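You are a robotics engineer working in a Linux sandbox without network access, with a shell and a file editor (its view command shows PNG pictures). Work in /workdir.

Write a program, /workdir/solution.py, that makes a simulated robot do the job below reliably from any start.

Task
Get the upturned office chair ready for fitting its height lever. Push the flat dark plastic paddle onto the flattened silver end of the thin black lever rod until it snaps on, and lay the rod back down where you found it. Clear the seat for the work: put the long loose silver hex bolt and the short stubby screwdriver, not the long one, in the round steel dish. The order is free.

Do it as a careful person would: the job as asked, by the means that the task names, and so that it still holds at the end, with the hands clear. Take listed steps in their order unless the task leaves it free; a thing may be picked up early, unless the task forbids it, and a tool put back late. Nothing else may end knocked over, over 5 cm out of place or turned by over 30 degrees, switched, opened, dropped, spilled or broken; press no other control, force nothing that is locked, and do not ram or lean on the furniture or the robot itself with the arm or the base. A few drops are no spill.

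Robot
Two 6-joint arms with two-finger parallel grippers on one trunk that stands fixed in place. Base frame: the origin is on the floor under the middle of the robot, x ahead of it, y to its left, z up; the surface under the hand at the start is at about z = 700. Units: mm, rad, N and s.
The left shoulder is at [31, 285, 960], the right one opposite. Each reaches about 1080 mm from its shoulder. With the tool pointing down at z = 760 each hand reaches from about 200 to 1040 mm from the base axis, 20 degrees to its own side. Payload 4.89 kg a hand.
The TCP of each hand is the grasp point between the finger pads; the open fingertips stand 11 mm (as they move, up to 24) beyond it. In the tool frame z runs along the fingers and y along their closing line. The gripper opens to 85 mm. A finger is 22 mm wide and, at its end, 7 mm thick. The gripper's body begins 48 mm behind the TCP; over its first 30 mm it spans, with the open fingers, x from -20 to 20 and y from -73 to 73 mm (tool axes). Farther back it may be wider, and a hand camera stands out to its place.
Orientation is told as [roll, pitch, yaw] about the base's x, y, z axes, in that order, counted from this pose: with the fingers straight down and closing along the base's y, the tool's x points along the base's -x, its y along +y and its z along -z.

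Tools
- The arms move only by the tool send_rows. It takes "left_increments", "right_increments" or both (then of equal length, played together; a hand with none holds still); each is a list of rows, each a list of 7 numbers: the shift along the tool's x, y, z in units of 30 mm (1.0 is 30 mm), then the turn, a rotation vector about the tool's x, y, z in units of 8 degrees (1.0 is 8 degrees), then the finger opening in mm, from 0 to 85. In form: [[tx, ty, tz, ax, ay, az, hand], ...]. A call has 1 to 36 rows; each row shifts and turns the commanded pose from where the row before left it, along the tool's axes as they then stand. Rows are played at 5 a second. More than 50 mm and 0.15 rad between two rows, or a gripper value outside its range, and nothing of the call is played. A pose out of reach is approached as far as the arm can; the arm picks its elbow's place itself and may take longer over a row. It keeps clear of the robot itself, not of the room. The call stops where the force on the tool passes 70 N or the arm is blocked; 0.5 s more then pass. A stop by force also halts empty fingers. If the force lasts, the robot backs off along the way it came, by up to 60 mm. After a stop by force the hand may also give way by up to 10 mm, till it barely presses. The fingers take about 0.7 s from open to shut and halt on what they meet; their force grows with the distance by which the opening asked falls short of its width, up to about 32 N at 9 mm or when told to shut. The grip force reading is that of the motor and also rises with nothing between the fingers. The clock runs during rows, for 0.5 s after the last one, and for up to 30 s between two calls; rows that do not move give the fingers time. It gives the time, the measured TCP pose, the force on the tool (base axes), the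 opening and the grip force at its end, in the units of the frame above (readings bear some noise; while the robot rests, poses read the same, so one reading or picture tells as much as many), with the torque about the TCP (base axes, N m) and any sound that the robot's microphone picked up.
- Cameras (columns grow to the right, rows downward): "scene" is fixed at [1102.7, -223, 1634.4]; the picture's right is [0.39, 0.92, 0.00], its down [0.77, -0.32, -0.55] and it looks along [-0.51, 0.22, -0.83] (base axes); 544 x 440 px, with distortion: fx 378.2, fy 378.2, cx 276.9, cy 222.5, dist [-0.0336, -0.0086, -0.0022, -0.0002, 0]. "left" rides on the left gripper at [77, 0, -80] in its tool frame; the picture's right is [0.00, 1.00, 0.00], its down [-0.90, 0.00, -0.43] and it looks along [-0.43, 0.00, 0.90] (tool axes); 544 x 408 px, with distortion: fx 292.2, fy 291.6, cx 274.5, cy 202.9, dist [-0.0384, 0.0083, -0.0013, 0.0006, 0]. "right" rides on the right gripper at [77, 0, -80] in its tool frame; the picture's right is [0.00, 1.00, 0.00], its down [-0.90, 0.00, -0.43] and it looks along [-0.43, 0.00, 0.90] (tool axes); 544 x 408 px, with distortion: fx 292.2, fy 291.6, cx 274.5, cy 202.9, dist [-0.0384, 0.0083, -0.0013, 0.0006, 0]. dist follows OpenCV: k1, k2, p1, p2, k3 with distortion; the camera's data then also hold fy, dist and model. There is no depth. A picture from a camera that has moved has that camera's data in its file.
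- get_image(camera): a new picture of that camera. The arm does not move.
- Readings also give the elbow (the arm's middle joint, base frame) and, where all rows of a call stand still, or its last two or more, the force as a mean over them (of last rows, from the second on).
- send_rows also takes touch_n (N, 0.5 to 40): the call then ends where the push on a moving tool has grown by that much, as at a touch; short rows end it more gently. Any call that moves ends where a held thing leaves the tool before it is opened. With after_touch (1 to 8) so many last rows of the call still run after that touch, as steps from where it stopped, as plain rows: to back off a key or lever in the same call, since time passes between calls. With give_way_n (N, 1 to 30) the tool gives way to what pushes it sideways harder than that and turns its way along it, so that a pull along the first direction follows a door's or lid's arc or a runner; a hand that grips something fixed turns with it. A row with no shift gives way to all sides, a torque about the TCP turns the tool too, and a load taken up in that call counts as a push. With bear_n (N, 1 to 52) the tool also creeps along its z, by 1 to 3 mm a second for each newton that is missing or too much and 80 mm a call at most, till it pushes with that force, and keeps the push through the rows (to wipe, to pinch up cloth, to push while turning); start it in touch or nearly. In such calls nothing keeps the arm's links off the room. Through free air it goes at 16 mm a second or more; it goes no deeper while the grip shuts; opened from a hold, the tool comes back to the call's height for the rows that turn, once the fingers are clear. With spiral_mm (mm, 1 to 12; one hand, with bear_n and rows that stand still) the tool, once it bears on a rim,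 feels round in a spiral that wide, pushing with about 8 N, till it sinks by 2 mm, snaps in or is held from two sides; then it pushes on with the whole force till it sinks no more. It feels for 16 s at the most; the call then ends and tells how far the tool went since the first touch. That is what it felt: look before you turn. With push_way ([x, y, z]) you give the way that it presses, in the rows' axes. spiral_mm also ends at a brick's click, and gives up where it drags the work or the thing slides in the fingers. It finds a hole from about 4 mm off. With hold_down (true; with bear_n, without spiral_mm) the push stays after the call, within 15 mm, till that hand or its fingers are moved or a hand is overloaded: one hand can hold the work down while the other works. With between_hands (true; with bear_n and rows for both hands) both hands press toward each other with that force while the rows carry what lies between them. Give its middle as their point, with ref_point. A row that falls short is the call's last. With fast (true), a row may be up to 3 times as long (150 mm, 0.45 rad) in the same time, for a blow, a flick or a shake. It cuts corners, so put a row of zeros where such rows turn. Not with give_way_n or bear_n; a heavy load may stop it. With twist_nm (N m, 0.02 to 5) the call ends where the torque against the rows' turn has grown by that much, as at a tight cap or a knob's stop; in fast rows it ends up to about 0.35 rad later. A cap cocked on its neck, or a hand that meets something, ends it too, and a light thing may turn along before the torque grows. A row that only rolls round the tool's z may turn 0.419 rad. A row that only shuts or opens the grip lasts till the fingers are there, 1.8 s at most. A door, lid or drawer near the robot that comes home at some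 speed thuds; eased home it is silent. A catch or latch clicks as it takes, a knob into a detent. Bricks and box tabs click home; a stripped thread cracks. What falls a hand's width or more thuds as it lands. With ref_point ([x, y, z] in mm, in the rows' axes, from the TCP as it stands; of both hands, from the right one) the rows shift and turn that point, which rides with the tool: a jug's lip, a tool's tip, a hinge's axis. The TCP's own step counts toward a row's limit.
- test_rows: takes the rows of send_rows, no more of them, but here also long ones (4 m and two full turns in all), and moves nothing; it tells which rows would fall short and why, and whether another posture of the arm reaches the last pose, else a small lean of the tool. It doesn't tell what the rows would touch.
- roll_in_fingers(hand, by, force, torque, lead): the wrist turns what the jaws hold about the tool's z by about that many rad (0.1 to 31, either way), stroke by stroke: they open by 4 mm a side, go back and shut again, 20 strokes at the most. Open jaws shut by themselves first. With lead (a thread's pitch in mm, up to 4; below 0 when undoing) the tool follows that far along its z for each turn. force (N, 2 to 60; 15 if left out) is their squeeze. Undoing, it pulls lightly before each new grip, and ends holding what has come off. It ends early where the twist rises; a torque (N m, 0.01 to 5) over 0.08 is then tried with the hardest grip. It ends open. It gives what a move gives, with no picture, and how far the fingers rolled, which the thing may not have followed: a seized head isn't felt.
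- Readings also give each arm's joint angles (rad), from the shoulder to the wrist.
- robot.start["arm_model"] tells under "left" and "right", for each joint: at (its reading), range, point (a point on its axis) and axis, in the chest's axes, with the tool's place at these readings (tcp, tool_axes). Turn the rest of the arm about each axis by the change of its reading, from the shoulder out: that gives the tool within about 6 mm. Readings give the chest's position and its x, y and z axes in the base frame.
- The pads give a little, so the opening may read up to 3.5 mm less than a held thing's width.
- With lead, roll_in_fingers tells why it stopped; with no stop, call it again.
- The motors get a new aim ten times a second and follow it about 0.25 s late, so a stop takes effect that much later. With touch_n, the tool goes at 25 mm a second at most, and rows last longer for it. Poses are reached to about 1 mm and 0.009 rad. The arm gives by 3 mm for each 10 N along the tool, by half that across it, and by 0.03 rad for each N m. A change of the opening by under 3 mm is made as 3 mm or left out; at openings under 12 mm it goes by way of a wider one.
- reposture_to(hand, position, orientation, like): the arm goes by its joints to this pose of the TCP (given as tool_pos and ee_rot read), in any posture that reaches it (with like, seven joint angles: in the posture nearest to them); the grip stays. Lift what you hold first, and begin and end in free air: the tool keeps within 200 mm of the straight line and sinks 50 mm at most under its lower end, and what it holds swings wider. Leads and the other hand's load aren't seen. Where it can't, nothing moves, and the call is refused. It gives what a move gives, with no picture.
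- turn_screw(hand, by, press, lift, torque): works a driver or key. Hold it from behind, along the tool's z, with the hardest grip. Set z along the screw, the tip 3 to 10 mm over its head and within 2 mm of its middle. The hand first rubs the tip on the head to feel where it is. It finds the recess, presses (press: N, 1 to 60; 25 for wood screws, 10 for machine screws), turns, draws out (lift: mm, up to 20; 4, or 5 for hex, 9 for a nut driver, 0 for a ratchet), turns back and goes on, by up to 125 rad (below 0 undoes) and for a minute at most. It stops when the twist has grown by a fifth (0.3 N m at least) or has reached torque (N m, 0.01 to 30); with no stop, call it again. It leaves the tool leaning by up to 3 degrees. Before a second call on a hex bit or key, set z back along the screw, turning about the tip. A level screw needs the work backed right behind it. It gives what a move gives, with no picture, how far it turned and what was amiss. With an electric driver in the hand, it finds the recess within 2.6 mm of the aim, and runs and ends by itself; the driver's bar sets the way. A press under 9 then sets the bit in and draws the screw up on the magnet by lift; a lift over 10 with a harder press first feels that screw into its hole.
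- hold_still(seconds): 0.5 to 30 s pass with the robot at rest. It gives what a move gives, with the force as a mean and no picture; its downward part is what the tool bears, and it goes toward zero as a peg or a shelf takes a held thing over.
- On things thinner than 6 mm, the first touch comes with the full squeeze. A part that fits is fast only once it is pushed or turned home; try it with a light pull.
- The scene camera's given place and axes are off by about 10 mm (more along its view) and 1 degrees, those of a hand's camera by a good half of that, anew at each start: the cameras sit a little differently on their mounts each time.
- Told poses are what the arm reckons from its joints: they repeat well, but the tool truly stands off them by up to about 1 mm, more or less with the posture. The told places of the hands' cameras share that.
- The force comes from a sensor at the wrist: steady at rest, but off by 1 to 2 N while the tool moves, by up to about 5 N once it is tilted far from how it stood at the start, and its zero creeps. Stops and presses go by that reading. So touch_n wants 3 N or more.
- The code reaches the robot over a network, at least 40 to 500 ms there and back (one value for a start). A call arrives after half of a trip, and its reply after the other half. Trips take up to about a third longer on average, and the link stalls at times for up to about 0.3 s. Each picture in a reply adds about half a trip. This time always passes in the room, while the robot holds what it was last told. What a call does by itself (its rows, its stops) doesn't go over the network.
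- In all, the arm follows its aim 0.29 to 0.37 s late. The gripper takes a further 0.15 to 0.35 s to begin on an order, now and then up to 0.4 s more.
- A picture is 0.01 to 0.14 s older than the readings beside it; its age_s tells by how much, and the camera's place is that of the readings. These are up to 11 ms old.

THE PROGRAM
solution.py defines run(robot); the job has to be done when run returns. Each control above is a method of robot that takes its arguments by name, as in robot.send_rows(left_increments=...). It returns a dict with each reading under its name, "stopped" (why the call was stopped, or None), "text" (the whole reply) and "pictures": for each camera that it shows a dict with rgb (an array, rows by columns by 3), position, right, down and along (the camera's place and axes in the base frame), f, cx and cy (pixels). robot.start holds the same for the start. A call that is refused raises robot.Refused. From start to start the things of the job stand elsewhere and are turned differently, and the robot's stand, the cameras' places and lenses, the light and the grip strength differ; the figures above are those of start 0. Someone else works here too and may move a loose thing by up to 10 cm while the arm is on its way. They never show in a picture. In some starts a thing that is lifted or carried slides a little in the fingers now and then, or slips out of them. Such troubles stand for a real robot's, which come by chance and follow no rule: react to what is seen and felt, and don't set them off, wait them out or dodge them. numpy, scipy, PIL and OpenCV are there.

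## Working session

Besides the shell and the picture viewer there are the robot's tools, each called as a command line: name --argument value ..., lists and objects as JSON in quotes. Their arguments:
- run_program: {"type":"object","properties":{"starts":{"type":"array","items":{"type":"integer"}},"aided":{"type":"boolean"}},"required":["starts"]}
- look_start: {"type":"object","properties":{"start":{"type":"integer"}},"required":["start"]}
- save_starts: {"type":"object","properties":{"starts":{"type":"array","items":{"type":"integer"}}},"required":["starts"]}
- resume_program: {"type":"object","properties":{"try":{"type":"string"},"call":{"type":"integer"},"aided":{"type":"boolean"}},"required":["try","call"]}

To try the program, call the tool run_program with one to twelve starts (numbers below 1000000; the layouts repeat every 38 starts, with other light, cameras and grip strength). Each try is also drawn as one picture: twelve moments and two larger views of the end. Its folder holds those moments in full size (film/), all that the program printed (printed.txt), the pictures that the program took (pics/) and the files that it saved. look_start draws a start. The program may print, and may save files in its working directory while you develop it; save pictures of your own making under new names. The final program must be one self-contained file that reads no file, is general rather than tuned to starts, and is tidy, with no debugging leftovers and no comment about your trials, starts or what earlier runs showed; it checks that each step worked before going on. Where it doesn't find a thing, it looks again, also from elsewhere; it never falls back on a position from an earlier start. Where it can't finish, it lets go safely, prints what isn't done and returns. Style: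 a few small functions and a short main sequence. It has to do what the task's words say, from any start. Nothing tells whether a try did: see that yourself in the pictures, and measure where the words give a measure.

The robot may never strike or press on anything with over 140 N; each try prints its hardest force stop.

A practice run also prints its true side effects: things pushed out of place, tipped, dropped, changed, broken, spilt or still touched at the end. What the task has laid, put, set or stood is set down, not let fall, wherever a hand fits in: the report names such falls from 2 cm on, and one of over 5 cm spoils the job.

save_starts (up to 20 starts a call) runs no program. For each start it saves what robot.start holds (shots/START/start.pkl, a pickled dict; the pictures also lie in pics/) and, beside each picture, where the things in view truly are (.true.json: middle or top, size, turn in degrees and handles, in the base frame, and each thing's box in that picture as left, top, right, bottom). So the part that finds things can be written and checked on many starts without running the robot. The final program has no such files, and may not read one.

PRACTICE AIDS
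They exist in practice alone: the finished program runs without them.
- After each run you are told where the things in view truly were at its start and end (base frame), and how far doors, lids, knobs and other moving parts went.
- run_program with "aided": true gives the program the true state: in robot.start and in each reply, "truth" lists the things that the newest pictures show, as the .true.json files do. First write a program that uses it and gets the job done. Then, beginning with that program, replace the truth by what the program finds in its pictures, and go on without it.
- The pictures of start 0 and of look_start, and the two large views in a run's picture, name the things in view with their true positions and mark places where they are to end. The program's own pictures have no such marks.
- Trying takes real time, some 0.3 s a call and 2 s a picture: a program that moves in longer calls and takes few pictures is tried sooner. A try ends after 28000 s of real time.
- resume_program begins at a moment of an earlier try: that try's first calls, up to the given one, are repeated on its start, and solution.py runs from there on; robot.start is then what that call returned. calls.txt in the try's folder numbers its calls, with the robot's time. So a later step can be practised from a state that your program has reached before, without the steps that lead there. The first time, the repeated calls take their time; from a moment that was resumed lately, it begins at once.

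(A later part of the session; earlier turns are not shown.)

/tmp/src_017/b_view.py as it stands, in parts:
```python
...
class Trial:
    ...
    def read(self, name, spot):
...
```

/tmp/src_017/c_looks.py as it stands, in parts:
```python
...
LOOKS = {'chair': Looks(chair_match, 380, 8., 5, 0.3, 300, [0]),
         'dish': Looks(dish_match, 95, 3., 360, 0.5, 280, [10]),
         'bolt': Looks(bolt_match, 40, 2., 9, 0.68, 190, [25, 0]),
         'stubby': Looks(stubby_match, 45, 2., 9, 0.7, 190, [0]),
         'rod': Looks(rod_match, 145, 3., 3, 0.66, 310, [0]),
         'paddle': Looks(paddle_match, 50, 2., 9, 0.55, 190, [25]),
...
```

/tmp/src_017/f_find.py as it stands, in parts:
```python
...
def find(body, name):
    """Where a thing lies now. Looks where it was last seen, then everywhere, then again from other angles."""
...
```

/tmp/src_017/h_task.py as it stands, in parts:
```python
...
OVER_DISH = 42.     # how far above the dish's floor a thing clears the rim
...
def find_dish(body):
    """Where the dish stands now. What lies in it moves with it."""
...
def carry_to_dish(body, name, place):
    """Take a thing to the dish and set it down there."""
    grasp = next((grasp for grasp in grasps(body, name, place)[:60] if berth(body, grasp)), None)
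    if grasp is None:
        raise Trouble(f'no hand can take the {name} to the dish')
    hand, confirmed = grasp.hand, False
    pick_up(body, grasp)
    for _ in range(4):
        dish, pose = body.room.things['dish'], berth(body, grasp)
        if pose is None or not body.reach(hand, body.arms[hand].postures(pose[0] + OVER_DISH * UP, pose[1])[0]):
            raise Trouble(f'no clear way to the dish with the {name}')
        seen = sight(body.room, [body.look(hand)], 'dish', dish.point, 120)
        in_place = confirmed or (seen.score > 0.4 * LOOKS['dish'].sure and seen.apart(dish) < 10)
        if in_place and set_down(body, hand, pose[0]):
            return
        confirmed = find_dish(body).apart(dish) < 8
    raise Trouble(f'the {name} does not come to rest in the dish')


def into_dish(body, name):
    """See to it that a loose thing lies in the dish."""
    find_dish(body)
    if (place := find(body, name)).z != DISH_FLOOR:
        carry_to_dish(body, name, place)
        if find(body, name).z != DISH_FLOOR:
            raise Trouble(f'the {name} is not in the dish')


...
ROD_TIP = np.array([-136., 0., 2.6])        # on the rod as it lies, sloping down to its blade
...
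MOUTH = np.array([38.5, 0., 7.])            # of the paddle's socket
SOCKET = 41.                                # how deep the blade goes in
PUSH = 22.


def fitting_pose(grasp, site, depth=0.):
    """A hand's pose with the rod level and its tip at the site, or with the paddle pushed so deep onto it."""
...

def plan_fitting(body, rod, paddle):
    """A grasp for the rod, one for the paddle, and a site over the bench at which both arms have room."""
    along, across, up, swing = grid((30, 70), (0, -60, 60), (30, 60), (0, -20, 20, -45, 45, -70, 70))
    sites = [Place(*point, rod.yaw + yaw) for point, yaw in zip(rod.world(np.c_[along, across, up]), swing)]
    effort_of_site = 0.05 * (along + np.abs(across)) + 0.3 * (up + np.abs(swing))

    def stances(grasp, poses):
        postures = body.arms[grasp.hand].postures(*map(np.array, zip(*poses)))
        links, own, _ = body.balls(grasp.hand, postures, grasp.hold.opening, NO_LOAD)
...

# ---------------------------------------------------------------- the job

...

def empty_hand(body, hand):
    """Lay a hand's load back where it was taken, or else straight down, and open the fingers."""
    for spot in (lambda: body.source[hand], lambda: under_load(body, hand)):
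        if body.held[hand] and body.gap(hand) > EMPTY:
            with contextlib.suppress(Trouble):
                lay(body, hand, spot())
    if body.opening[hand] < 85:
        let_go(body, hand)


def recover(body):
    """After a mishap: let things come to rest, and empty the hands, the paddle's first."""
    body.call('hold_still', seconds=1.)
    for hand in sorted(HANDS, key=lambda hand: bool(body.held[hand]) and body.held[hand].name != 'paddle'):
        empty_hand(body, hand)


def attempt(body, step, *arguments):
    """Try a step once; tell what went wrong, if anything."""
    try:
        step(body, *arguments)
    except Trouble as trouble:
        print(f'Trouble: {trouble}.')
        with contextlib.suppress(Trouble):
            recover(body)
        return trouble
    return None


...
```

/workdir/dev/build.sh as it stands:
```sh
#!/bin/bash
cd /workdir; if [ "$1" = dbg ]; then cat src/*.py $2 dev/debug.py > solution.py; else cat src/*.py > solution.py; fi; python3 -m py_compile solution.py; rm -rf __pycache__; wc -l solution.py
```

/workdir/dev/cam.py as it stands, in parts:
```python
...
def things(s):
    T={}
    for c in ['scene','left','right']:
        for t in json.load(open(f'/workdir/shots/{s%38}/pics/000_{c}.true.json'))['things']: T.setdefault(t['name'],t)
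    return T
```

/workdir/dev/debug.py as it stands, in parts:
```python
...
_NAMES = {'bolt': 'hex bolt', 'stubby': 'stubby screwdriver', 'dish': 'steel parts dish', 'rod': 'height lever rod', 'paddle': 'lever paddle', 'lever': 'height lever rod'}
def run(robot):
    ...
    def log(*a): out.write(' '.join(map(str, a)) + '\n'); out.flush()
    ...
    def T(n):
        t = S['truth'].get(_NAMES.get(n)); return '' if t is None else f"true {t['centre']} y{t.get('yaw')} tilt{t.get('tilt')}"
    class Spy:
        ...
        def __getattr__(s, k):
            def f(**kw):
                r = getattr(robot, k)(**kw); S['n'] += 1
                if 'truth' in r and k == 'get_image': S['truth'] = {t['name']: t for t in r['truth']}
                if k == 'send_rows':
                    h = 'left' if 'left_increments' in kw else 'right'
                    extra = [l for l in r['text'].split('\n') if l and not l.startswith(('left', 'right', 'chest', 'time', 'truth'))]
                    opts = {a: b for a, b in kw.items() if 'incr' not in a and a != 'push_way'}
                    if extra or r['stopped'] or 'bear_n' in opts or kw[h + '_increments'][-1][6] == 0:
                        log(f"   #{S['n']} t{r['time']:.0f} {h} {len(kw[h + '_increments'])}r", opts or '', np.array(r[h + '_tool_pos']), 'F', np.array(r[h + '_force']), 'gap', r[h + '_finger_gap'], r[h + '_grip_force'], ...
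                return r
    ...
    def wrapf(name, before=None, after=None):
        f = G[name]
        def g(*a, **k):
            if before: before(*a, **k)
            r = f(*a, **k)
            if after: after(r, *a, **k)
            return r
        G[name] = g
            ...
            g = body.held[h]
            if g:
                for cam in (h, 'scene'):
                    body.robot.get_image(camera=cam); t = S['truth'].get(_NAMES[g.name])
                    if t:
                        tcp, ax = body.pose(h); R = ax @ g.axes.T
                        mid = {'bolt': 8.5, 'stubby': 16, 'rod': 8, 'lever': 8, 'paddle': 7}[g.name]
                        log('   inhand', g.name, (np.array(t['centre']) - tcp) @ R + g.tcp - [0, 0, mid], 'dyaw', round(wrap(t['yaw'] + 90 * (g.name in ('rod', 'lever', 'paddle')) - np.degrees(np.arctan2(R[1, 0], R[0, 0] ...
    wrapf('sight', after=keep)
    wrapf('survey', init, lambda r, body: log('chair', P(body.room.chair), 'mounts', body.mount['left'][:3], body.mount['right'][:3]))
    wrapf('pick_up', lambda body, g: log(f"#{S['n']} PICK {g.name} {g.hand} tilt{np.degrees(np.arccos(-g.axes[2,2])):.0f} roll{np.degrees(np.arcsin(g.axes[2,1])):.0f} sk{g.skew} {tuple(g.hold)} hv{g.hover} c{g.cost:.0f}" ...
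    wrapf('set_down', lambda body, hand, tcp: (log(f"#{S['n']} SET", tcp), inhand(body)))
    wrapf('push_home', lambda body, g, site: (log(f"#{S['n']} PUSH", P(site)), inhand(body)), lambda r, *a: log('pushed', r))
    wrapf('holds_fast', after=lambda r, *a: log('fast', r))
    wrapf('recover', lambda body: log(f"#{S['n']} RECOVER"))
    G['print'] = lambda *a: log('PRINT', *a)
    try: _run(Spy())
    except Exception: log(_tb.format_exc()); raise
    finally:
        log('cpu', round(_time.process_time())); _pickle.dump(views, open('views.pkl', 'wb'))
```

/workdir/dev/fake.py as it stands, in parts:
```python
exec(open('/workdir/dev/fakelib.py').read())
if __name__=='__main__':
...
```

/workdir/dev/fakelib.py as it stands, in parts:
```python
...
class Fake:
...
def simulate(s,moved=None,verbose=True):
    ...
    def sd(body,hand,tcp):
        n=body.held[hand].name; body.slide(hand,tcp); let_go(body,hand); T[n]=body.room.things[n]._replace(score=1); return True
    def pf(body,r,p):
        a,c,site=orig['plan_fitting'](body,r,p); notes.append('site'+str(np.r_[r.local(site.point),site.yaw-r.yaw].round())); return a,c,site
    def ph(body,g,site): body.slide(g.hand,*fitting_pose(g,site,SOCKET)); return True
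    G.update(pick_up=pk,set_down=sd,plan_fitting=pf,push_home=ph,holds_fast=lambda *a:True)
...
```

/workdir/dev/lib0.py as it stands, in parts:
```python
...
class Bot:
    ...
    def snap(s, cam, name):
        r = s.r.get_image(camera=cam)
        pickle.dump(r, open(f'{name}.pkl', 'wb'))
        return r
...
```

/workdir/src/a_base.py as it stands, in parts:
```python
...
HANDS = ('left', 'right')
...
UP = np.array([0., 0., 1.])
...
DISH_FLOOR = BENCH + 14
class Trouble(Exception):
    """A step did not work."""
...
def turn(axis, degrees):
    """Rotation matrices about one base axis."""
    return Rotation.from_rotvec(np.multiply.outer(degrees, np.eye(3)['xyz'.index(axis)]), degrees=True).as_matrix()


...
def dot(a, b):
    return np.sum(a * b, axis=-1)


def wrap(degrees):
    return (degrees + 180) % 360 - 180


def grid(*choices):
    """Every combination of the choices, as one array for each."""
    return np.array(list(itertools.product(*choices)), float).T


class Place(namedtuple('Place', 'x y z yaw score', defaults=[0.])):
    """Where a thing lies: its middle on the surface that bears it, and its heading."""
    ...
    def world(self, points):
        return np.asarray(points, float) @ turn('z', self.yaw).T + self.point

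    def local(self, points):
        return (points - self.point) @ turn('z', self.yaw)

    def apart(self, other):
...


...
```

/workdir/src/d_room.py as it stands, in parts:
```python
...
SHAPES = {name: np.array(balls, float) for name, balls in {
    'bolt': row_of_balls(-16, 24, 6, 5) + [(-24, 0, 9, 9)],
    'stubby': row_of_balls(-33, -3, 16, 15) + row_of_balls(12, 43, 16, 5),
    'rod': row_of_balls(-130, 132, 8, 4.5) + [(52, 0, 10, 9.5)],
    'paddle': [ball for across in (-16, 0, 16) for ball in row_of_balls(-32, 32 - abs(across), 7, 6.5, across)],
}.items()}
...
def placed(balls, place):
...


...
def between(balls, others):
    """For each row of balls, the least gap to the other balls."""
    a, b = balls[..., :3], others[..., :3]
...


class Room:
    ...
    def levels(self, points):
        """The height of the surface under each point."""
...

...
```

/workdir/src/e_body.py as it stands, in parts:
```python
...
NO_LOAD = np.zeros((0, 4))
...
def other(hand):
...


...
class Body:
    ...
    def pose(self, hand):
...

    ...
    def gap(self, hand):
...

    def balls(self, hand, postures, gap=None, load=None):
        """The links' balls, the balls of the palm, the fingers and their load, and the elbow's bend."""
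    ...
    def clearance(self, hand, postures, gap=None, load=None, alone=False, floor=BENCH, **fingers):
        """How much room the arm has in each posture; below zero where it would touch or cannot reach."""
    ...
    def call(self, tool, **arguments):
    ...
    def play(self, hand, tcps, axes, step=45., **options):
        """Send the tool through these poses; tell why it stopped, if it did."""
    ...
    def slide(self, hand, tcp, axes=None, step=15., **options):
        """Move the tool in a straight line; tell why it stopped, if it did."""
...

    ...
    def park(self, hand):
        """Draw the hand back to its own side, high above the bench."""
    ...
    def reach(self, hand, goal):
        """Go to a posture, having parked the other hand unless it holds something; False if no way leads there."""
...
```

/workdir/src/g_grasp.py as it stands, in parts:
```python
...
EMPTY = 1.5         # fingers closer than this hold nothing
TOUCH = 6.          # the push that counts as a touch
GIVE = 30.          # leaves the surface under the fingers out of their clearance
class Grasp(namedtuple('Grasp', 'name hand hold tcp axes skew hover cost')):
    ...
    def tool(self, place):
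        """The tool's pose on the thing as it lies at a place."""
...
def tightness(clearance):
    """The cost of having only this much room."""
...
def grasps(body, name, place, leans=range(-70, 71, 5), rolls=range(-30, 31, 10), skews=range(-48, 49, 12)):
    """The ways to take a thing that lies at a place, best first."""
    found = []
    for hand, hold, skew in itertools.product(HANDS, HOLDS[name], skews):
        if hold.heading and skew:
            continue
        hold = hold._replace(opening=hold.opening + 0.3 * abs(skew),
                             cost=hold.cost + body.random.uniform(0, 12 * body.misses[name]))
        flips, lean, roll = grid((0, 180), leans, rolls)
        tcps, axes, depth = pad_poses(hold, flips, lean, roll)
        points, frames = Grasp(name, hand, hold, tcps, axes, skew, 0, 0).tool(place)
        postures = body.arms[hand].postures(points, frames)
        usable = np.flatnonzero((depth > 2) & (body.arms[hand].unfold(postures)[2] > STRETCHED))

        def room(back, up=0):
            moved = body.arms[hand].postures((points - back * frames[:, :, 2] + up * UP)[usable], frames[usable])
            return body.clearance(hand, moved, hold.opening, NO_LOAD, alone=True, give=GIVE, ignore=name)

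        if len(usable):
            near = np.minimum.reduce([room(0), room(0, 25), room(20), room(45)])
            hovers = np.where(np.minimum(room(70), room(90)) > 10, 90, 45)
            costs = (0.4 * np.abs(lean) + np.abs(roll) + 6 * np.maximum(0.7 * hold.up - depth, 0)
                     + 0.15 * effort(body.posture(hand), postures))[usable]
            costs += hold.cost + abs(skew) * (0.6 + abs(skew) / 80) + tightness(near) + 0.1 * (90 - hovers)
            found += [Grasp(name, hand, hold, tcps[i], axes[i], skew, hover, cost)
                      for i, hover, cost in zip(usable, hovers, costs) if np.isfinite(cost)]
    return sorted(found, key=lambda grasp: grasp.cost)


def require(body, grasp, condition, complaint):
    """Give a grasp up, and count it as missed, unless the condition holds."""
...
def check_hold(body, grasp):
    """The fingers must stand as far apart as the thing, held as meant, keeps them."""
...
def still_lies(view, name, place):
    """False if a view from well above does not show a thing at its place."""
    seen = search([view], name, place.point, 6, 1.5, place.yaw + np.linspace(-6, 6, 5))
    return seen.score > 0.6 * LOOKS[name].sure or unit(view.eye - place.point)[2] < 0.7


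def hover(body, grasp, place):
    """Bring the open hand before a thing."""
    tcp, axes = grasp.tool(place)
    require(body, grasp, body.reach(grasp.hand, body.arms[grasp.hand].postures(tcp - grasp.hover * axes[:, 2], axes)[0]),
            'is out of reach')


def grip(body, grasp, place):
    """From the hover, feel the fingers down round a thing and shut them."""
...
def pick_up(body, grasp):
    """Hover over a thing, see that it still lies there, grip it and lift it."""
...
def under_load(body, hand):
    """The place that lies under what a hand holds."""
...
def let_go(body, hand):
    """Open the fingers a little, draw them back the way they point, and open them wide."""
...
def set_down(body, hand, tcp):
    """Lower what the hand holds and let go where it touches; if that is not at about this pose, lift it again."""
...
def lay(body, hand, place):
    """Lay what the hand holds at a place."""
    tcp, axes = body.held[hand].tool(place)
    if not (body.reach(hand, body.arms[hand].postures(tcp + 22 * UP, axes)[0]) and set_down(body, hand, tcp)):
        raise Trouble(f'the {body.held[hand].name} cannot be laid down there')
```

```bash
cd /workdir && python3 - <<'EOF'
def sub(f,a,b):
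    s=open(f).read(); assert s.count(a)==1,(f,a,s.count(a)); open(f,'w').write(s.replace(a,b))
g='src/g_grasp.py'
sub(g,"seen.score > 0.6 * LOOKS","seen.score > 0.75 * LOOKS")
sub(g,'''    tcp, axes = grasp.tool(place)
    require(body, grasp, body.reach(grasp.hand, body.arms[grasp.hand].postures(tcp - grasp.hover * axes[:, 2], axes)[0]),
            'is out of reach')
''','''    tcp, axes = grasp.tool(place)
    require(body, grasp, body.reach_pose(grasp.hand, tcp - grasp.hover * axes[:, 2], axes), 'is out of reach')
''')
sub(g,'''    """Lay what the hand holds at a place."""
    tcp, axes = body.held[hand].tool(place)
    if not (body.reach(hand, body.arms[hand].postures(tcp + 22 * UP, axes)[0]) and set_down(body, hand, tcp)):
        raise Trouble(f'the {body.held[hand].name} cannot be laid down there')
''','''    """Lay what the hand holds at a place that is free."""
    name, (tcp, axes) = body.held[hand].name, body.held[hand].tool(place)
    free = body.room.clearance(placed(SHAPES[name], place), give=GIVE) > 0
    if not (free and body.reach_pose(hand, tcp + 22 * UP, axes) and set_down(body, hand, tcp)):
        raise Trouble(f'the {name} cannot be laid down there')
''')
s=open('src/e_body.py').read()
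s+='''
    def reach_pose(self, hand, tcp, axes):
        return self.reach(hand, self.arms[hand].postures(tcp, axes)[0])
'''
open('src/e_body.py','w').write(s)
h='src/h_task.py'
sub(h,"not body.reach(hand, body.arms[hand].postures(pose[0] + OVER_DISH * UP, pose[1])[0]):","not body.reach_pose(hand, pose[0] + OVER_DISH * UP, pose[1]):")
sub(h,'''    """See to it that a loose thing lies in the dish."""
    find_dish(body)
    if (place := find(body, name)).z != DISH_FLOOR:
''','''    """See to it that a loose thing lies in the dish. One that has fallen into it is set down again."""
    find_dish(body)
    if (place := find(body, name)).z != DISH_FLOOR or name not in body.laid:
''')
s=open(h).read()
a=s.index('def plan_fitting'); b=s.index('# ---------------------------------------------------------------- the job')
s=s[:a]+'''def fitting_sites(home):
    """Places for the rod's tip above the clutter and near the rod's own place, with their costs."""
    along, across, up, swing = grid((30, 70), (-60, 0, 60), (45, 70), (0, -20, 20, -45, 45, -70, 70))
    sites = [Place(*point, home.yaw + yaw) for point, yaw in zip(home.world(np.c_[along, across, up]), swing)]
    return sites, 0.05 * (along + across) + 0.3 * (up + np.abs(swing))


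def stances(body, grasp, poses, load=NO_LOAD):
    """The balls of an arm at these tool poses, and the room that it has there with what it holds."""
    postures = body.arms[grasp.hand].postures(*map(np.array, zip(*poses)))
    links, own, _ = body.balls(grasp.hand, postures, grasp.hold.opening, load)
    room = body.clearance(grasp.hand, postures, grasp.hold.opening, grasp.load, alone=True, ignore=grasp.name)
    return np.concatenate([links, own], 1), room


def plan_fitting(body, rod, paddle):
    """A grasp for the rod, one for the paddle, and a site over the bench at which both arms have room."""
    sites, site_costs = fitting_sites(body.found.get('rod', rod))
    holders, pushers = [], []
    for grasp in grasps(body, 'rod', rod, range(-30, 31, 10), [0], [0]):
        poses = [fitting_pose(grasp, site) for site in sites]
        holders.append((grasp, *stances(body, grasp, poses), stances(body, grasp, poses, grasp.load)[0]))
    for grasp in grasps(body, 'paddle', paddle, range(-30, 31, 10), [0], [0]):
        tcp, axes = grasp.tool(paddle)
        pushing, room = stances(body, grasp, [fitting_pose(grasp, site, SOCKET) for site in sites])
        room = np.minimum(room, stances(body, grasp, [fitting_pose(grasp, site, WAITING) for site in sites])[1])
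        picking = stances(body, grasp, [(tcp - back * axes[:, 2], axes) for back in (0, grasp.hover)])[0]
        pushers.append((grasp, pushing, room, np.concatenate(picking)))
    best, plan = np.inf, None
    for (first, holding, room, loaded), (second, pushing, other_room, picking) in itertools.product(holders, pushers):
        costs = first.cost + second.cost + site_costs + tightness(np.minimum(room, other_room))
        if first.hand != second.hand and costs.min() < best:
            costs += tightness(np.minimum(between(holding, pushing), between(loaded, picking)) - 15)
            if costs.min() < best:
                best, plan = costs.min(), (first, second, sites[costs.argmin()])
    if plan is None:
        raise Trouble('there is no room to fit the paddle')
    return plan


def depth_on_blade(rod, paddle):
    """How deep the blade sits in the paddle as they lie; None if they lie apart."""
    depth, aside, _ = rod.local(paddle.world(MOUTH)) - ROD_TIP
    return depth if 5 < depth < SOCKET + 10 and abs(aside) < 8 and abs(wrap(paddle.yaw - rod.yaw)) < 12 else None


def bring(body, grasp, site):
    """Pick up the rod or the paddle and hold it ready at the site."""
    pick_up(body, grasp)
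    require(body, grasp, body.reach_pose(grasp.hand, *fitting_pose(grasp, site, WAITING)), 'cannot be brought there')


def push_home(body, grasp, site, start):
    """Feel the paddle onto the blade from a depth on, and push it home; tell whether it was heard to snap."""
    hand, way = grasp.hand, turn('z', site.yaw)[:, 0]
    mouth_on_tip = fitting_pose(grasp, site)[0]
    body.slide(hand, *fitting_pose(grasp, site, start), step=6., touch_n=TOUCH)
    body.slide(hand, mouth_on_tip + (SOCKET + 10) * way, step=1.8, touch_n=TOUCH / 1.5)
    for push in PUSHES:
        depth = (body.pose(hand)[0] - mouth_on_tip) @ way
        lost = min(map(body.gap, HANDS)) < EMPTY
        if 'snap' in body.now['text'] or lost or depth > SOCKET + 8 or (push > PUSHES[0] and depth < 15):
            break
        body.slide(hand, body.pose(hand)[0] - 2 * way)
        body.play(hand, *([part] * 10 for part in body.aim[hand]),
                  bear_n=push, spiral_mm=4, push_way=(way @ body.aim[hand][1]).tolist())
        body.aim = {hand: body.pose(hand) for hand in HANDS}
    return 'snap' in body.now['text']


def holds_fast(body, hand, way):
    """Ease off the push, then try the joint with a light pull."""
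    for _ in range(12):
        body.slide(hand, body.aim[hand][0] - 1.2 * way)
        pull = (np.array(body.now[hand + '_force']) - body.now[other(hand) + '_force']) @ way / 2
        if 'pop' in body.now['text']:
            return False
        if pull > 4:
            body.slide(hand, body.aim[hand][0] + 2.4 * way)
            return True
    return False


def draw_off(body, grasp, site):
    """Draw the paddle off the blade. If the rod has left its hand it may hang in the paddle, which then stays here."""
    hand, way = grasp.hand, turn('z', site.yaw)[:, 0]
    if body.gap(other(hand)) < EMPTY:
        body.source[hand] = under_load(body, hand)
    else:
        tcp = body.pose(hand)[0]
        body.slide(hand, tcp + way * dot(fitting_pose(grasp, site, WAITING)[0] - tcp, way), step=3.)


def fit_paddle(body):
    """Hold the rod in one hand and push the paddle onto it with the other; tell which hand keeps the lever."""
    paddle, rod = find(body, 'paddle'), find(body, 'rod')
    first, second, site = plan_fitting(body, rod, paddle)
    bring(body, first, site)
    if depth := depth_on_blade(rod, paddle):
        on_rod = Place(*site.world([depth, 0, 0] - MOUTH), site.yaw)
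        hover(body, second, on_rod)
        grip(body, second, on_rod)
    else:
        bring(body, second, site)
    check_hold(body, first)
    snapped = push_home(body, second, site, depth or -8)
    if not holds_fast(body, second.hand, turn('z', site.yaw)[:, 0]):
        draw_off(body, second, site)
        raise Trouble('the paddle did not go on')
    let_go(body, second.hand)
    del body.room.things['paddle']
    body.park(second.hand)
    if not (snapped or depth):
        raise Trouble('the paddle was not heard to snap on')
    body.held[first.hand] = first._replace(name='lever')
    return first.hand


def take_home(body, lever, home):
    """Move the lever from where it lies to the rod's own place."""
    for grasp in grasps(body, 'lever', lever, rolls=[0], skews=[0]):
        there = body.arms[grasp.hand].postures(*grasp.tool(home))
        if body.clearance(grasp.hand, there, grasp.hold.opening, alone=True, give=GIVE, ignore='lever') > 0:
            pick_up(body, grasp)
            return lay(body, grasp.hand, home)
    raise Trouble('no hand can take the lever to its place')


def lies_at(place, home):
    return place.apart(home) < 15 and abs(wrap(place.yaw - home.yaw)) < 8


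def make_lever(body):
    """See to it that the paddle is on the rod, and that the rod lies where it was found."""
    if 'lever' not in body.room.things:
        lay(body, fit_paddle(body), body.found['rod'])
    if not lies_at(lever := find(body, 'lever'), home := body.found['rod']):
        take_home(body, lever, home)
        if not lies_at(find(body, 'lever'), home):
            raise Trouble('the lever does not lie where the rod was found')


'''+s[b:]
s=s.replace("PUSH = 22.\n","WAITING = -25.                              # the depth at which the paddle waits before the tip\nPUSHES = (22., 25., 28.)\n")
a=s.index('def empty_hand'); b=s.index('def attempt')
s=s[:a]+'''def empty_hand(body, hand):
    """Lay a hand's load back where it was taken, or beside that, or straight down, and open the fingers."""
    if body.held[hand]:
        source = body.source[hand]
        beside = [Place(*source.world([0, aside, 0]), source.yaw) for aside in (-60, 60)]
        for place in (source, *beside, under_load(body, hand)):
            if body.held[hand] and body.gap(hand) > EMPTY and place.z == body.room.levels(place.point):
                with contextlib.suppress(Trouble):
                    lay(body, hand, place)
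    if body.opening[hand] < 85:
        let_go(body, hand)


def recover(body):
    """After a mishap: let things come to rest, and empty the hands, the one with the rod last."""
    body.call('hold_still', seconds=1.)
    has_rod = {hand: body.gap(hand) > EMPTY and getattr(body.held[hand], 'name', '') == 'rod' for hand in HANDS}
    for hand in sorted(HANDS, key=lambda hand: (body.gap(hand) > EMPTY, has_rod[hand])):
        empty_hand(body, hand)


'''+s[b:]
open(h,'w').write(s)
d='dev/debug.py'
sub(d,"if l and not l.startswith(('left', 'right', 'chest', 'time', 'truth'))]","if l and not l.startswith(('left_', 'right_', 'left joints', 'right joints', 'chest', 'time', 'truth'))]")
sub(d,"lambda body, g, site: (log","lambda body, g, site, d: (log")
sub(d,"' '.join(extra)[:260])","' '.join(extra).replace('the force on the tool changed by as much as was asked; the commanded pose now lies on the row\\'s line, as far along as the tool got', 'TOUCH').replace('; the commanded pose is now the measured one', '')[:300])")
sub(d,"    wrapf('sight', after=keep)\n","""    wrapf('sight', after=keep)
    def sl(r, view, name, place):
        log(f"  #{S['n']} still {name}", r, T(name)); views.append((S['n'], name, view.picture, view.eye, view.axes, view.blockers, tuple(place), S['truth'].get(_NAMES[name])))
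    wrapf('still_lies', after=sl)
    wrapf('plan_fitting', after=lambda r, body, rod, paddle: log('plan', r[0].hand, np.r_[rod.local(r[2].point), r[2].yaw - rod.yaw], 'depth', depth_on_blade(rod, paddle)))
""")
sub('dev/fakelib.py',"def ph(body,g,site):","def ph(body,g,site,d):")
sub('dev/fakelib.py',"n=body.held[hand].name; body.slide","n=body.held[hand].name; body.laid.add(n); body.slide")
EOF
sed -i 's/ -e .s\/the force on the tool changed by as much as was asked.\*\/TOUCH\/.//' dev/lg.sh; cat dev/lg.sh; dev/build.sh dbg; export OMP_NUM_THREADS=1; (python3 dev/fake.py $(seq 0 2 37) > /tmp/a0 2>&1 & python3 dev/fake.py $(seq 1 2 37) > /tmp/a1 2>&1; wait); sort -n /tmp/a0 /tmp/a1 | sed -e 's/ roll0//g' -e 's/ sk0//g' -e 's/ hd0//g' -e 's/ hv90//g' -e 's/  */ /g'
```

```text
#!/bin/bash
# lg.sh run [grep pattern]: compact log
sed -e 's/stopped in row/@row/' -e "s/{'touch_n': \([0-9.]*\)}/T\1/" -e 's/  */ /g' -e 's/\.0\([],]\)/\1/g' /workdir/runs/$1/log.txt | grep -E "${2:-.}" | cut -c1-${3:-230}
1420 solution.py
0 bolt:l tilt55 sk24 c58 | stubby:r tilt40 c17 | site[ 30. -60. 45. 45.] | rod:l tilt0 c3 | paddle:r tilt0 c1 63c 535r 8s
1 bolt:l tilt30 c18 | stubby:l tilt30 c16 | site[ 30. -60. 45. 45.] | rod:l tilt0 c4 | paddle:r tilt0 c1 64c 555r 6s
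2 bolt:l tilt25 c19 | stubby:l tilt35 c14 | site[ 30. -60. 45. 45.] | rod:l tilt0 c3 | paddle:r tilt0 c2 63c 521r 7s
3 bolt:l tilt0 hv45 c7 | stubby:l tilt30 c15 | site[ 30. -60. 45. 0.] | rod:r tilt0 c3 | paddle:l tilt30 c20 64c 563r 7s
4 bolt:l tilt30 c19 | stubby:l tilt30 c16 | site[ 30. -60. 45. 20.] | rod:l tilt10 c12 | paddle:r tilt0 c3 64c 562r 7s
5 bolt:l tilt30 c35 | stubby:l tilt51 roll-10 sk48 c90 | site[ 30. -60. 45. 20.] | rod:l tilt0 c3 | paddle:r tilt10 c11 64c 568r 6s
6 bolt:l tilt30 c20 | stubby:r tilt30 c35 | site[ 30. -60. 45. 0.] | rod:l tilt20 c19 | paddle:r tilt0 c1 65c 586r 8s
7 bolt:l tilt5 hv45 c12 | stubby:l tilt35 c17 | site[ 30. -60. 45. 0.] | rod:l tilt20 c17 | paddle:r tilt0 c3 63c 487r 6s
8 bolt:l tilt15 hv45 c19 | stubby:l tilt30 sk12 c30 | site[ 30. -60. 45. 0.] | rod:r tilt0 c3 | paddle:l tilt30 c20 64c 509r 7s
9 bolt:r tilt30 c21 | stubby:r tilt35 c17 | site[ 70. -60. 45. 0.] | rod:r tilt10 c12 | paddle:l tilt0 c4 64c 679r 8s
10 bolt:l tilt30 c19 | stubby:l tilt35 c17 | site[ 30. -60. 45. 0.] | rod:l tilt20 c19 | paddle:r tilt0 c2 64c 539r 7s
11 bolt:l tilt30 c20 | stubby:l tilt30 c40 | site[ 30. -60. 45. 0.] | rod:l tilt20 c19 | paddle:r tilt0 c2 64c 563r 7s
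12 bolt:l tilt30 c20 | stubby:l tilt30 c16 | site[ 30. -60. 45. 0.] | rod:r tilt0 c3 | paddle:l tilt30 c20 67c 677r 8s
13 bolt:l tilt30 c21 | stubby:l tilt40 c19 | site[ 30. -60. 45. 0.] | rod:l tilt0 c3 | paddle:r tilt20 c18 63c 535r 7s
14 bolt:l tilt30 c20 | stubby:l tilt35 c15 | site[ 30. -60. 45. 0.] | rod:r tilt0 c3 | paddle:l tilt30 c20 63c 510r 6s
15 bolt:l tilt40 sk-48 c82 | stubby:r tilt51 roll10 c36 | site[ 30. -60. 45. 45.] | rod:l tilt0 c4 | paddle:r tilt0 c1 63c 557r 5s
16 bolt:l tilt5 hv45 c10 | stubby:l tilt30 c13 | site[ 30. -60. 45. 20.] | rod:l tilt10 c59 | paddle:r tilt30 c20 62c 466r 7s
17 bolt:l tilt15 hv45 c21 | stubby:l tilt15 hv45 c14 | site[ 30. -60. 45. 20.] | rod:l tilt10 c62 | paddle:r tilt30 c20 61c 492r 7s
18 bolt:l tilt30 hd90 c51 | stubby:l tilt51 roll-10 sk24 c54 | site[ 30. -60. 45. 20.] | rod:l tilt0 c3 | paddle:r tilt10 c10 63c 535r 5s
19 bolt:l tilt10 hv45 c19 | stubby:l tilt40 c48 | site[ 30. -60. 45. 0.] | rod:l tilt30 c19 | paddle:r tilt0 c2 62c 492r 7s
20 bolt:l tilt30 hd90 c51 | stubby:r tilt30 c16 | site[ 30. -60. 45. 20.] | rod:l tilt10 c12 | paddle:r tilt0 c3 64c 605r 7s
21 bolt:l tilt10 hv45 c17 | stubby:r tilt45 sk-12 c32 | site[ 30. -60. 45. 20.] | rod:l tilt10 c12 | paddle:r tilt0 c3 63c 587r 7s
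22 bolt:r tilt40 c25 | stubby:l tilt30 c16 | site[ 30. -60. 45. 20.] | rod:l tilt10 c15 | paddle:r tilt0 c2 65c 617r 7s
23 bolt:l tilt30 c19 | stubby:r tilt50 sk-12 c33 | site[ 30. -60. 45. 0.] | rod:l tilt20 c19 | paddle:r tilt0 c2 64c 563r 7s
24 bolt:l tilt5 hv45 c11 | stubby:r tilt35 c17 | site[ 30. -60. 45. 45.] | rod:l tilt0 c4 | paddle:r tilt0 c3 64c 588r 8s
25 bolt:l tilt15 hv45 c21 | stubby:l tilt41 roll-10 sk12 c47 | site[ 30. -60. 45. 45.] | rod:l tilt0 c3 | paddle:r tilt0 c2 65c 611r 8s
26 bolt:r tilt40 sk-24 c57 | stubby:r tilt45 c25 | site[ 70. -60. 45. 0.] | rod:r tilt10 c15 | paddle:l tilt0 c4 67c 716r 10s
27 bolt:l tilt50 sk12 c38 | stubby:l tilt35 c23 | site[ 70. -60. 45. -20.] | rod:r tilt10 c62 | paddle:l tilt30 c19 64c 537r 6s
28 bolt:l tilt10 hv45 c16 | stubby:r tilt45 sk-12 c28 | site[ 30. -60. 45. 45.] | rod:l tilt0 c4 | paddle:r tilt0 c3 63c 532r 7s
29 bolt:l tilt30 c19 | stubby:l tilt40 c17 | site[ 30. -60. 45. 0.] | rod:l tilt0 c3 | paddle:r tilt20 c18 64c 545r 7s
30 bolt:l tilt40 hd90 c60 | stubby:l tilt10 roll-10 hv45 c20 | site[ 30. -60. 45. 0.] | rod:r tilt0 c3 | paddle:l tilt30 c19 65c 593r 6s
31 bolt:r tilt25 c21 | stubby:l tilt35 c17 | site[ 30. -60. 45. 45.] | rod:l tilt0 c1 | paddle:r tilt0 c2 63c 582r 9s
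32 bolt:r tilt35 c24 | stubby:l tilt30 c12 | site[ 30. -60. 45. 20.] | rod:l tilt10 c11 | paddle:r tilt0 c3 63c 541r 6s
33 bolt:l tilt20 hv45 c23 | stubby:l tilt45 sk24 c41 | site[ 30. -60. 45. 0.] | rod:r tilt0 c3 | paddle:l tilt30 c19 64c 524r 7s
34 bolt:l tilt10 hv45 c15 | stubby:l tilt35 c18 | site[ 30. -60. 45. 45.] | rod:l tilt0 c1 | paddle:r tilt0 c2 64c 549r 7s
35 bolt:r tilt40 c28 | stubby:r tilt15 hv45 c13 | site[ 30. -60. 45. 45.] | rod:l tilt0 c3 | paddle:r tilt0 c1 63c 569r 8s
36 bolt:l tilt15 hv45 c21 | stubby:l tilt15 hv45 c14 | site[ 30. -60. 45. 20.] | rod:l tilt10 c12 | paddle:r tilt0 c1 63c 532r 6s
37 bolt:l tilt35 sk24 c45 | stubby:l tilt25 c10 | site[ 30. -60. 45. 45.] | rod:l tilt0 c4 | paddle:r tilt0 c1 63c 508r 6s
```

```bash
cd /workdir && python3 - <<'EOF'
def sub(f,a,b):
    s=open(f).read(); assert s.count(a)==1,(f,a,s.count(a)); open(f,'w').write(s.replace(a,b))
sub('src/g_grasp.py',"            costs += hold.cost + abs(skew) * (0.6 + abs(skew) / 80) + tightness(near) + 0.1 * (90 - hovers)\n",
"""            costs += hold.cost + abs(skew) * (0.6 + abs(skew) / 80) + tightness(near) + 0.1 * (90 - hovers)
            costs += 0.04 * max(place.y * body.arms[hand].side, 0)
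""")
EOF
dev/build.sh dbg
```

```text
1421 solution.py
```

run_program --starts '[53,81,65,76,68,50]' --aided true

```text
start 53: the program ran to its end; ended at 320 s after 144 calls; force stops 0; side effects: none; picture: runs/019_start53/film.png
truly, at the start (base frame, mm): height lever rod middle [536.0, -124.0, 708.0], turned -90.0 degrees; hex bolt middle [1021.0, 113.0, 779.0], turned -112.0 degrees; steel parts dish middle [643.0, 246.0, 721.0], turned -97.0 degrees; stubby screwdriver middle [993.0, 0.0, 786.0], turned -110.0 degrees; castor middle [842.0, 190.0, 1229.0], turned -90.0 degrees; third castor wheel middle [842.0, 187.0, 1245.0], turned to -0.0 degrees (shut 0.0, open 360.0); lever paddle middle [591.0, -300.0, 707.0], turned -90.0 degrees; sponge middle [745.0, -410.0, 716.0]; near left plate screw middle [1007.0, 196.0, 767.0], turned -75.0 degrees
truly, at the end (base frame, mm): height lever rod middle [536.0, -126.0, 708.0], turned -90.0 degrees; hex bolt middle [650.0, 253.0, 723.0], turned -122.0 degrees; steel parts dish middle [643.0, 246.0, 721.0], turned -97.0 degrees; stubby screwdriver middle [618.0, 227.0, 730.0], turned -75.0 degrees
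truly, parts that move: third castor wheel turns from 0 (shut) to 360 (open) degrees: -0 at the start, -0 to -0 on the way, 0 at the end; tool drawer slides from 0 (shut) to 330 (open) mm: 0 at the start, 0 to 0 on the way, 0 at the end; worn castor wheel turns from 0 (shut) to 360 (open) degrees: -0 at the start, -0 to -0 on the way, -0 at the end; tilt tension knob turns from 0 (shut) to 2160 (open) degrees: 720 at the start, 720 to 720 on the way, 720 at the end; gas lift socket turns from 0 (shut) to 12 (open) degrees: -0 at the start, -0 to -0 on the way, -0 at the end; gas lift column slides from 0 (shut) to 100 (open) mm: 69.2 at the start, 69.2 to 69.4 on the way, 69.4 at the end; lever keeper screw turns from 0 (shut) to 1080 (open) degrees: 0 at the start, 0 to 0 on the way, 0 at the end; keeper tab washer turns from 0 (shut) to 180 (open) degrees: -0 at the start, -0 to -0 on the way, -0 at the end

start 81: the program ran to its end; ended at 594 s after 250 calls; force stops 0; side effects: none; picture: runs/019_start81/film.png
truly, at the start (base frame, mm): height lever rod middle [486.0, -24.0, 708.0], turned -90.0 degrees; hex bolt middle [937.0, 251.0, 779.0], turned -28.0 degrees; steel parts dish middle [547.0, 376.0, 721.0], turned -56.0 degrees; stubby screwdriver middle [1046.0, 31.0, 786.0], turned -102.0 degrees; castor middle [793.0, 290.0, 1229.0], turned -90.0 degrees; third castor wheel middle [793.0, 287.0, 1245.0], turned to -0.0 degrees (shut 0.0, open 360.0); lever paddle middle [541.0, -200.0, 707.0], turned -90.0 degrees; worn castor middle [891.0, -24.0, 1229.0], turned -90.0 degrees; worn castor wheel middle [891.0, -27.0, 1245.0], turned to -0.0 degrees (shut 0.0, open 360.0); sponge middle [695.0, -310.0, 716.0]
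truly, at the end (base frame, mm): height lever rod middle [488.0, -24.0, 708.0], turned -90.0 degrees; hex bolt middle [559.0, 362.0, 723.0], turned 28.0 degrees; steel parts dish middle [547.0, 376.0, 721.0], turned -56.0 degrees; stubby screwdriver middle [544.0, 390.0, 730.0], turned -151.0 degrees; castor middle [793.0, 290.0, 1229.0], turned -90.0 degrees; third castor wheel middle [793.0, 287.0, 1245.0], turned to -0.0 degrees (shut 0.0, open 360.0)
truly, parts that move: third castor wheel turns from 0 (shut) to 360 (open) degrees: -0 at the start, -0 to -0 on the way, -0 at the end; worn castor wheel turns from 0 (shut) to 360 (open) degrees: -0 at the start, -0 to -0 on the way, -0 at the end; tool drawer slides from 0 (shut) to 330 (open) mm: 0 at the start, 0 to 0 on the way, 0 at the end; parts drawer slides from 0 (shut) to 330 (open) mm: 0 at the start, 0 to 0 on the way, 0 at the end; tilt tension knob turns from 0 (shut) to 2160 (open) degrees: 720 at the start, 720 to 720 on the way, 720 at the end; gas lift socket turns from 0 (shut) to 12 (open) degrees: -0 at the start, -0 to -0 on the way, -0 at the end; gas lift column slides from 0 (shut) to 100 (open) mm: 69.2 at the start, 69.2 to 69.4 on the way, 69.4 at the end; lever keeper screw turns from 0 (shut) to 1080 (open) degrees: 0 at the start, 0 to 0 on the way, 0 at the end

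start 65: the program ran to its end; ended at 338 s after 161 calls; force stops 0; side effects: none; picture: runs/019_start65/film.png
truly, at the start (base frame, mm): height lever rod middle [536.0, -24.0, 708.0], turned -90.0 degrees; hex bolt middle [1035.0, 21.0, 779.0], turned -64.0 degrees; steel parts dish middle [529.0, 95.0, 721.0], turned -99.0 degrees; stubby screwdriver middle [994.0, 174.0, 786.0], turned 106.0 degrees; castor middle [843.0, 290.0, 1229.0], turned -90.0 degrees; third castor wheel middle [843.0, 287.0, 1245.0], turned to -0.0 degrees (shut 0.0, open 360.0); lever paddle middle [591.0, -200.0, 707.0], turned -90.0 degrees; sponge middle [745.0, -310.0, 716.0]; near left plate screw middle [1007.0, 296.0, 767.0], turned -75.0 degrees; tool drawer middle [617.0, 164.0, 591.0], slid to 0.0 (shut 0.0, open 330.0)
truly, at the end (base frame, mm): height lever rod middle [537.0, -25.0, 708.0], turned -90.0 degrees; hex bolt middle [547.0, 94.0, 723.0], turned -77.0 degrees; steel parts dish middle [529.0, 95.0, 721.0], turned -99.0 degrees; stubby screwdriver middle [512.0, 98.0, 730.0], turned 75.0 degrees
truly, parts that move: third castor wheel turns from 0 (shut) to 360 (open) degrees: -0 at the start, -0 to -0 on the way, -0 at the end; tool drawer slides from 0 (shut) to 330 (open) mm: 0 at the start, 0 to 0 on the way, 0 at the end; worn castor wheel turns from 0 (shut) to 360 (open) degrees: -0 at the start, -0 to -0 on the way, 0 at the end; tilt tension knob turns from 0 (shut) to 2160 (open) degrees: 720 at the start, 720 to 720 on the way, 720 at the end; gas lift socket turns from 0 (shut) to 12 (open) degrees: -0 at the start, -0 to -0 on the way, -0 at the end; lever keeper screw turns from 0 (shut) to 1080 (open) degrees: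 0 at the start, 0 to 0 on the way, 0 at the end; gas lift column slides from 0 (shut) to 100 (open) mm: 69.2 at the start, 69.2 to 69.4 on the way, 69.4 at the end; keeper tab washer turns from 0 (shut) to 180 (open) degrees: -0 at the start, -0 to -0 on the way, -0 at the end

start 76: the program ran to its end; ended at 352 s after 165 calls; force stops 0; side effects: none; picture: runs/019_start76/film.png
truly, at the start (base frame, mm): height lever rod middle [386.0, -124.0, 708.0], turned -90.0 degrees; hex bolt middle [845.0, 163.0, 779.0], turned 5.0 degrees; steel parts dish middle [470.0, 249.0, 721.0], turned 42.0 degrees; stubby screwdriver middle [976.0, -78.0, 786.0], turned -105.0 degrees; castor middle [692.0, 190.0, 1229.0], turned -90.0 degrees; third castor wheel middle [692.0, 187.0, 1245.0], turned to -0.0 degrees (shut 0.0, open 360.0); sponge middle [595.0, -410.0, 716.0]; cross-head screwdriver middle [853.0, -294.0, 711.0], turned -22.0 degrees; near left plate screw middle [857.0, 196.0, 767.0], turned -75.0 degrees; tilt tension knob middle [935.0, 197.0, 864.0], turned to 720.0 degrees (shut 0.0, open 2160.0); worn castor middle [791.0, -124.0, 1229.0], turned -90.0 degrees; worn castor wheel middle [791.0, -127.0, 1245.0], turned to -0.0 degrees (shut 0.0, open 360.0); lever paddle middle [441.0, -300.0, 707.0], turned -90.0 degrees; gas lift column middle [958.0, 115.0, 1090.0], slid to 69.2 (shut 0.0, open 100.0); gas lift socket middle [950.0, 143.0, 849.0], turned to -0.0 degrees (shut 0.0, open 12.0); five-star base middle [958.0, 115.0, 1168.0], turned to -0.0 degrees (shut 0.0, open 360.0)
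truly, at the end (base frame, mm): height lever rod middle [386.0, -125.0, 708.0], turned -90.0 degrees; hex bolt middle [486.0, 232.0, 721.0], turned 11.0 degrees; steel parts dish middle [470.0, 249.0, 721.0], turned 42.0 degrees; stubby screwdriver middle [455.0, 256.0, 730.0], turned -120.0 degrees; castor middle [692.0, 190.0, 1229.0], turned -90.0 degrees; third castor wheel middle [692.0, 187.0, 1245.0], turned to 0.0 degrees (shut 0.0, open 360.0)
truly, parts that move: third castor wheel turns from 0 (shut) to 360 (open) degrees: -0 at the start, -0 to -0 on the way, 0 at the end; tilt tension knob turns from 0 (shut) to 2160 (open) degrees: 720 at the start, 720 to 720 on the way, 720 at the end; worn castor wheel turns from 0 (shut) to 360 (open) degrees: -0 at the start, -0 to -0 on the way, 0 at the end; gas lift column slides from 0 (shut) to 100 (open) mm: 69.2 at the start, 69.2 to 69.4 on the way, 69.4 at the end; gas lift socket turns from 0 (shut) to 12 (open) degrees: -0 at the start, -0 to -0 on the way, -0 at the end; five-star base turns from 0 (shut) to 360 (open) degrees: -0 at the start, -0 to -0 on the way, -0 at the end; spare castor wheel turns from 0 (shut) to 360 (open) degrees: -0 at the start, -0 to -0 on the way, -0 at the end; tool drawer slides from 0 (shut) to 330 (open) mm: 0 at the start, 0 to 0 on the way, 0 at the end

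start 68: the program ran to its end; ended at 316 s after 165 calls; force stops 0; side effects: none; picture: runs/019_start68/film.png
truly, at the start (base frame, mm): height lever rod middle [586.0, -24.0, 708.0], turned -90.0 degrees; hex bolt middle [1035.0, 25.0, 779.0], turned -104.0 degrees; steel parts dish middle [573.0, 263.0, 721.0], turned 149.0 degrees; stubby screwdriver middle [984.0, 352.0, 786.0], turned 77.0 degrees; lever paddle middle [641.0, -200.0, 707.0], turned -90.0 degrees; castor middle [893.0, 290.0, 1229.0], turned -90.0 degrees; third castor wheel middle [893.0, 287.0, 1245.0], turned to -0.0 degrees (shut 0.0, open 360.0); sponge middle [795.0, -310.0, 716.0]
truly, at the end (base frame, mm): height lever rod middle [586.0, -26.0, 708.0], turned -90.0 degrees; hex bolt middle [587.0, 256.0, 723.0], turned -122.0 degrees; steel parts dish middle [573.0, 263.0, 721.0], turned 149.0 degrees; stubby screwdriver middle [556.0, 259.0, 730.0], turned 55.0 degrees
truly, parts that move: third castor wheel turns from 0 (shut) to 360 (open) degrees: -0 at the start, -0 to -0 on the way, -0 at the end; tool drawer slides from 0 (shut) to 330 (open) mm: 0 at the start, 0 to 0 on the way, 0 at the end; worn castor wheel turns from 0 (shut) to 360 (open) degrees: -0 at the start, -0 to -0 on the way, -0 at the end; tilt tension knob turns from 0 (shut) to 2160 (open) degrees: 720 at the start, 720 to 720 on the way, 720 at the end; gas lift socket turns from 0 (shut) to 12 (open) degrees: -0 at the start, -0 to -0 on the way, -0 at the end; lever keeper screw turns from 0 (shut) to 1080 (open) degrees: 0 at the start, 0 to 0 on the way, 0 at the end; keeper tab washer turns from 0 (shut) to 180 (open) degrees: -0 at the start, -0 to -0 on the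 way, -0 at the end; gas lift column slides from 0 (shut) to 100 (open) mm: 69.2 at the start, 69.2 to 69.4 on the way, 69.4 at the end

start 50: the program ran to its end; ended at 317 s after 145 calls; force stops 0; side effects: none; picture: runs/019_start50/film.png
truly, at the start (base frame, mm): height lever rod middle [536.0, -74.0, 708.0], turned -90.0 degrees; hex bolt middle [964.0, 285.0, 779.0], turned -10.0 degrees; steel parts dish middle [544.0, 238.0, 721.0], turned 173.0 degrees; stubby screwdriver middle [942.0, 61.0, 786.0], turned -161.0 degrees; lever paddle middle [591.0, -250.0, 707.0], turned -90.0 degrees; castor middle [843.0, 240.0, 1229.0], turned -90.0 degrees; third castor wheel middle [843.0, 237.0, 1245.0], turned to -0.0 degrees (shut 0.0, open 360.0); sponge middle [745.0, -360.0, 716.0]
truly, at the end (base frame, mm): height lever rod middle [538.0, -74.0, 708.0], turned -90.0 degrees; hex bolt middle [564.0, 237.0, 723.0], turned -61.0 degrees; steel parts dish middle [544.0, 238.0, 721.0], turned 173.0 degrees; stubby screwdriver middle [531.0, 239.0, 730.0], turned 90.0 degrees
truly, parts that move: third castor wheel turns from 0 (shut) to 360 (open) degrees: -0 at the start, -0 to -0 on the way, -0 at the end; tool drawer slides from 0 (shut) to 330 (open) mm: 0 at the start, 0 to 0 on the way, 0 at the end; worn castor wheel turns from 0 (shut) to 360 (open) degrees: -0 at the start, -0 to -0 on the way, -0 at the end; parts drawer slides from 0 (shut) to 330 (open) mm: 0 at the start, 0 to 0 on the way, 0 at the end; tilt tension knob turns from 0 (shut) to 2160 (open) degrees: 720 at the start, 720 to 720 on the way, 720 at the end; gas lift socket turns from 0 (shut) to 12 (open) degrees: -0 at the start, -0 to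 -0 on the way, -0 at the end; gas lift column slides from 0 (shut) to 100 (open) mm: 69.2 at the start, 69.2 to 69.4 on the way, 69.4 at the end; lever keeper screw turns from 0 (shut) to 1080 (open) degrees: 0 at the start, 0 to 0 on the way, 0 at the end
```

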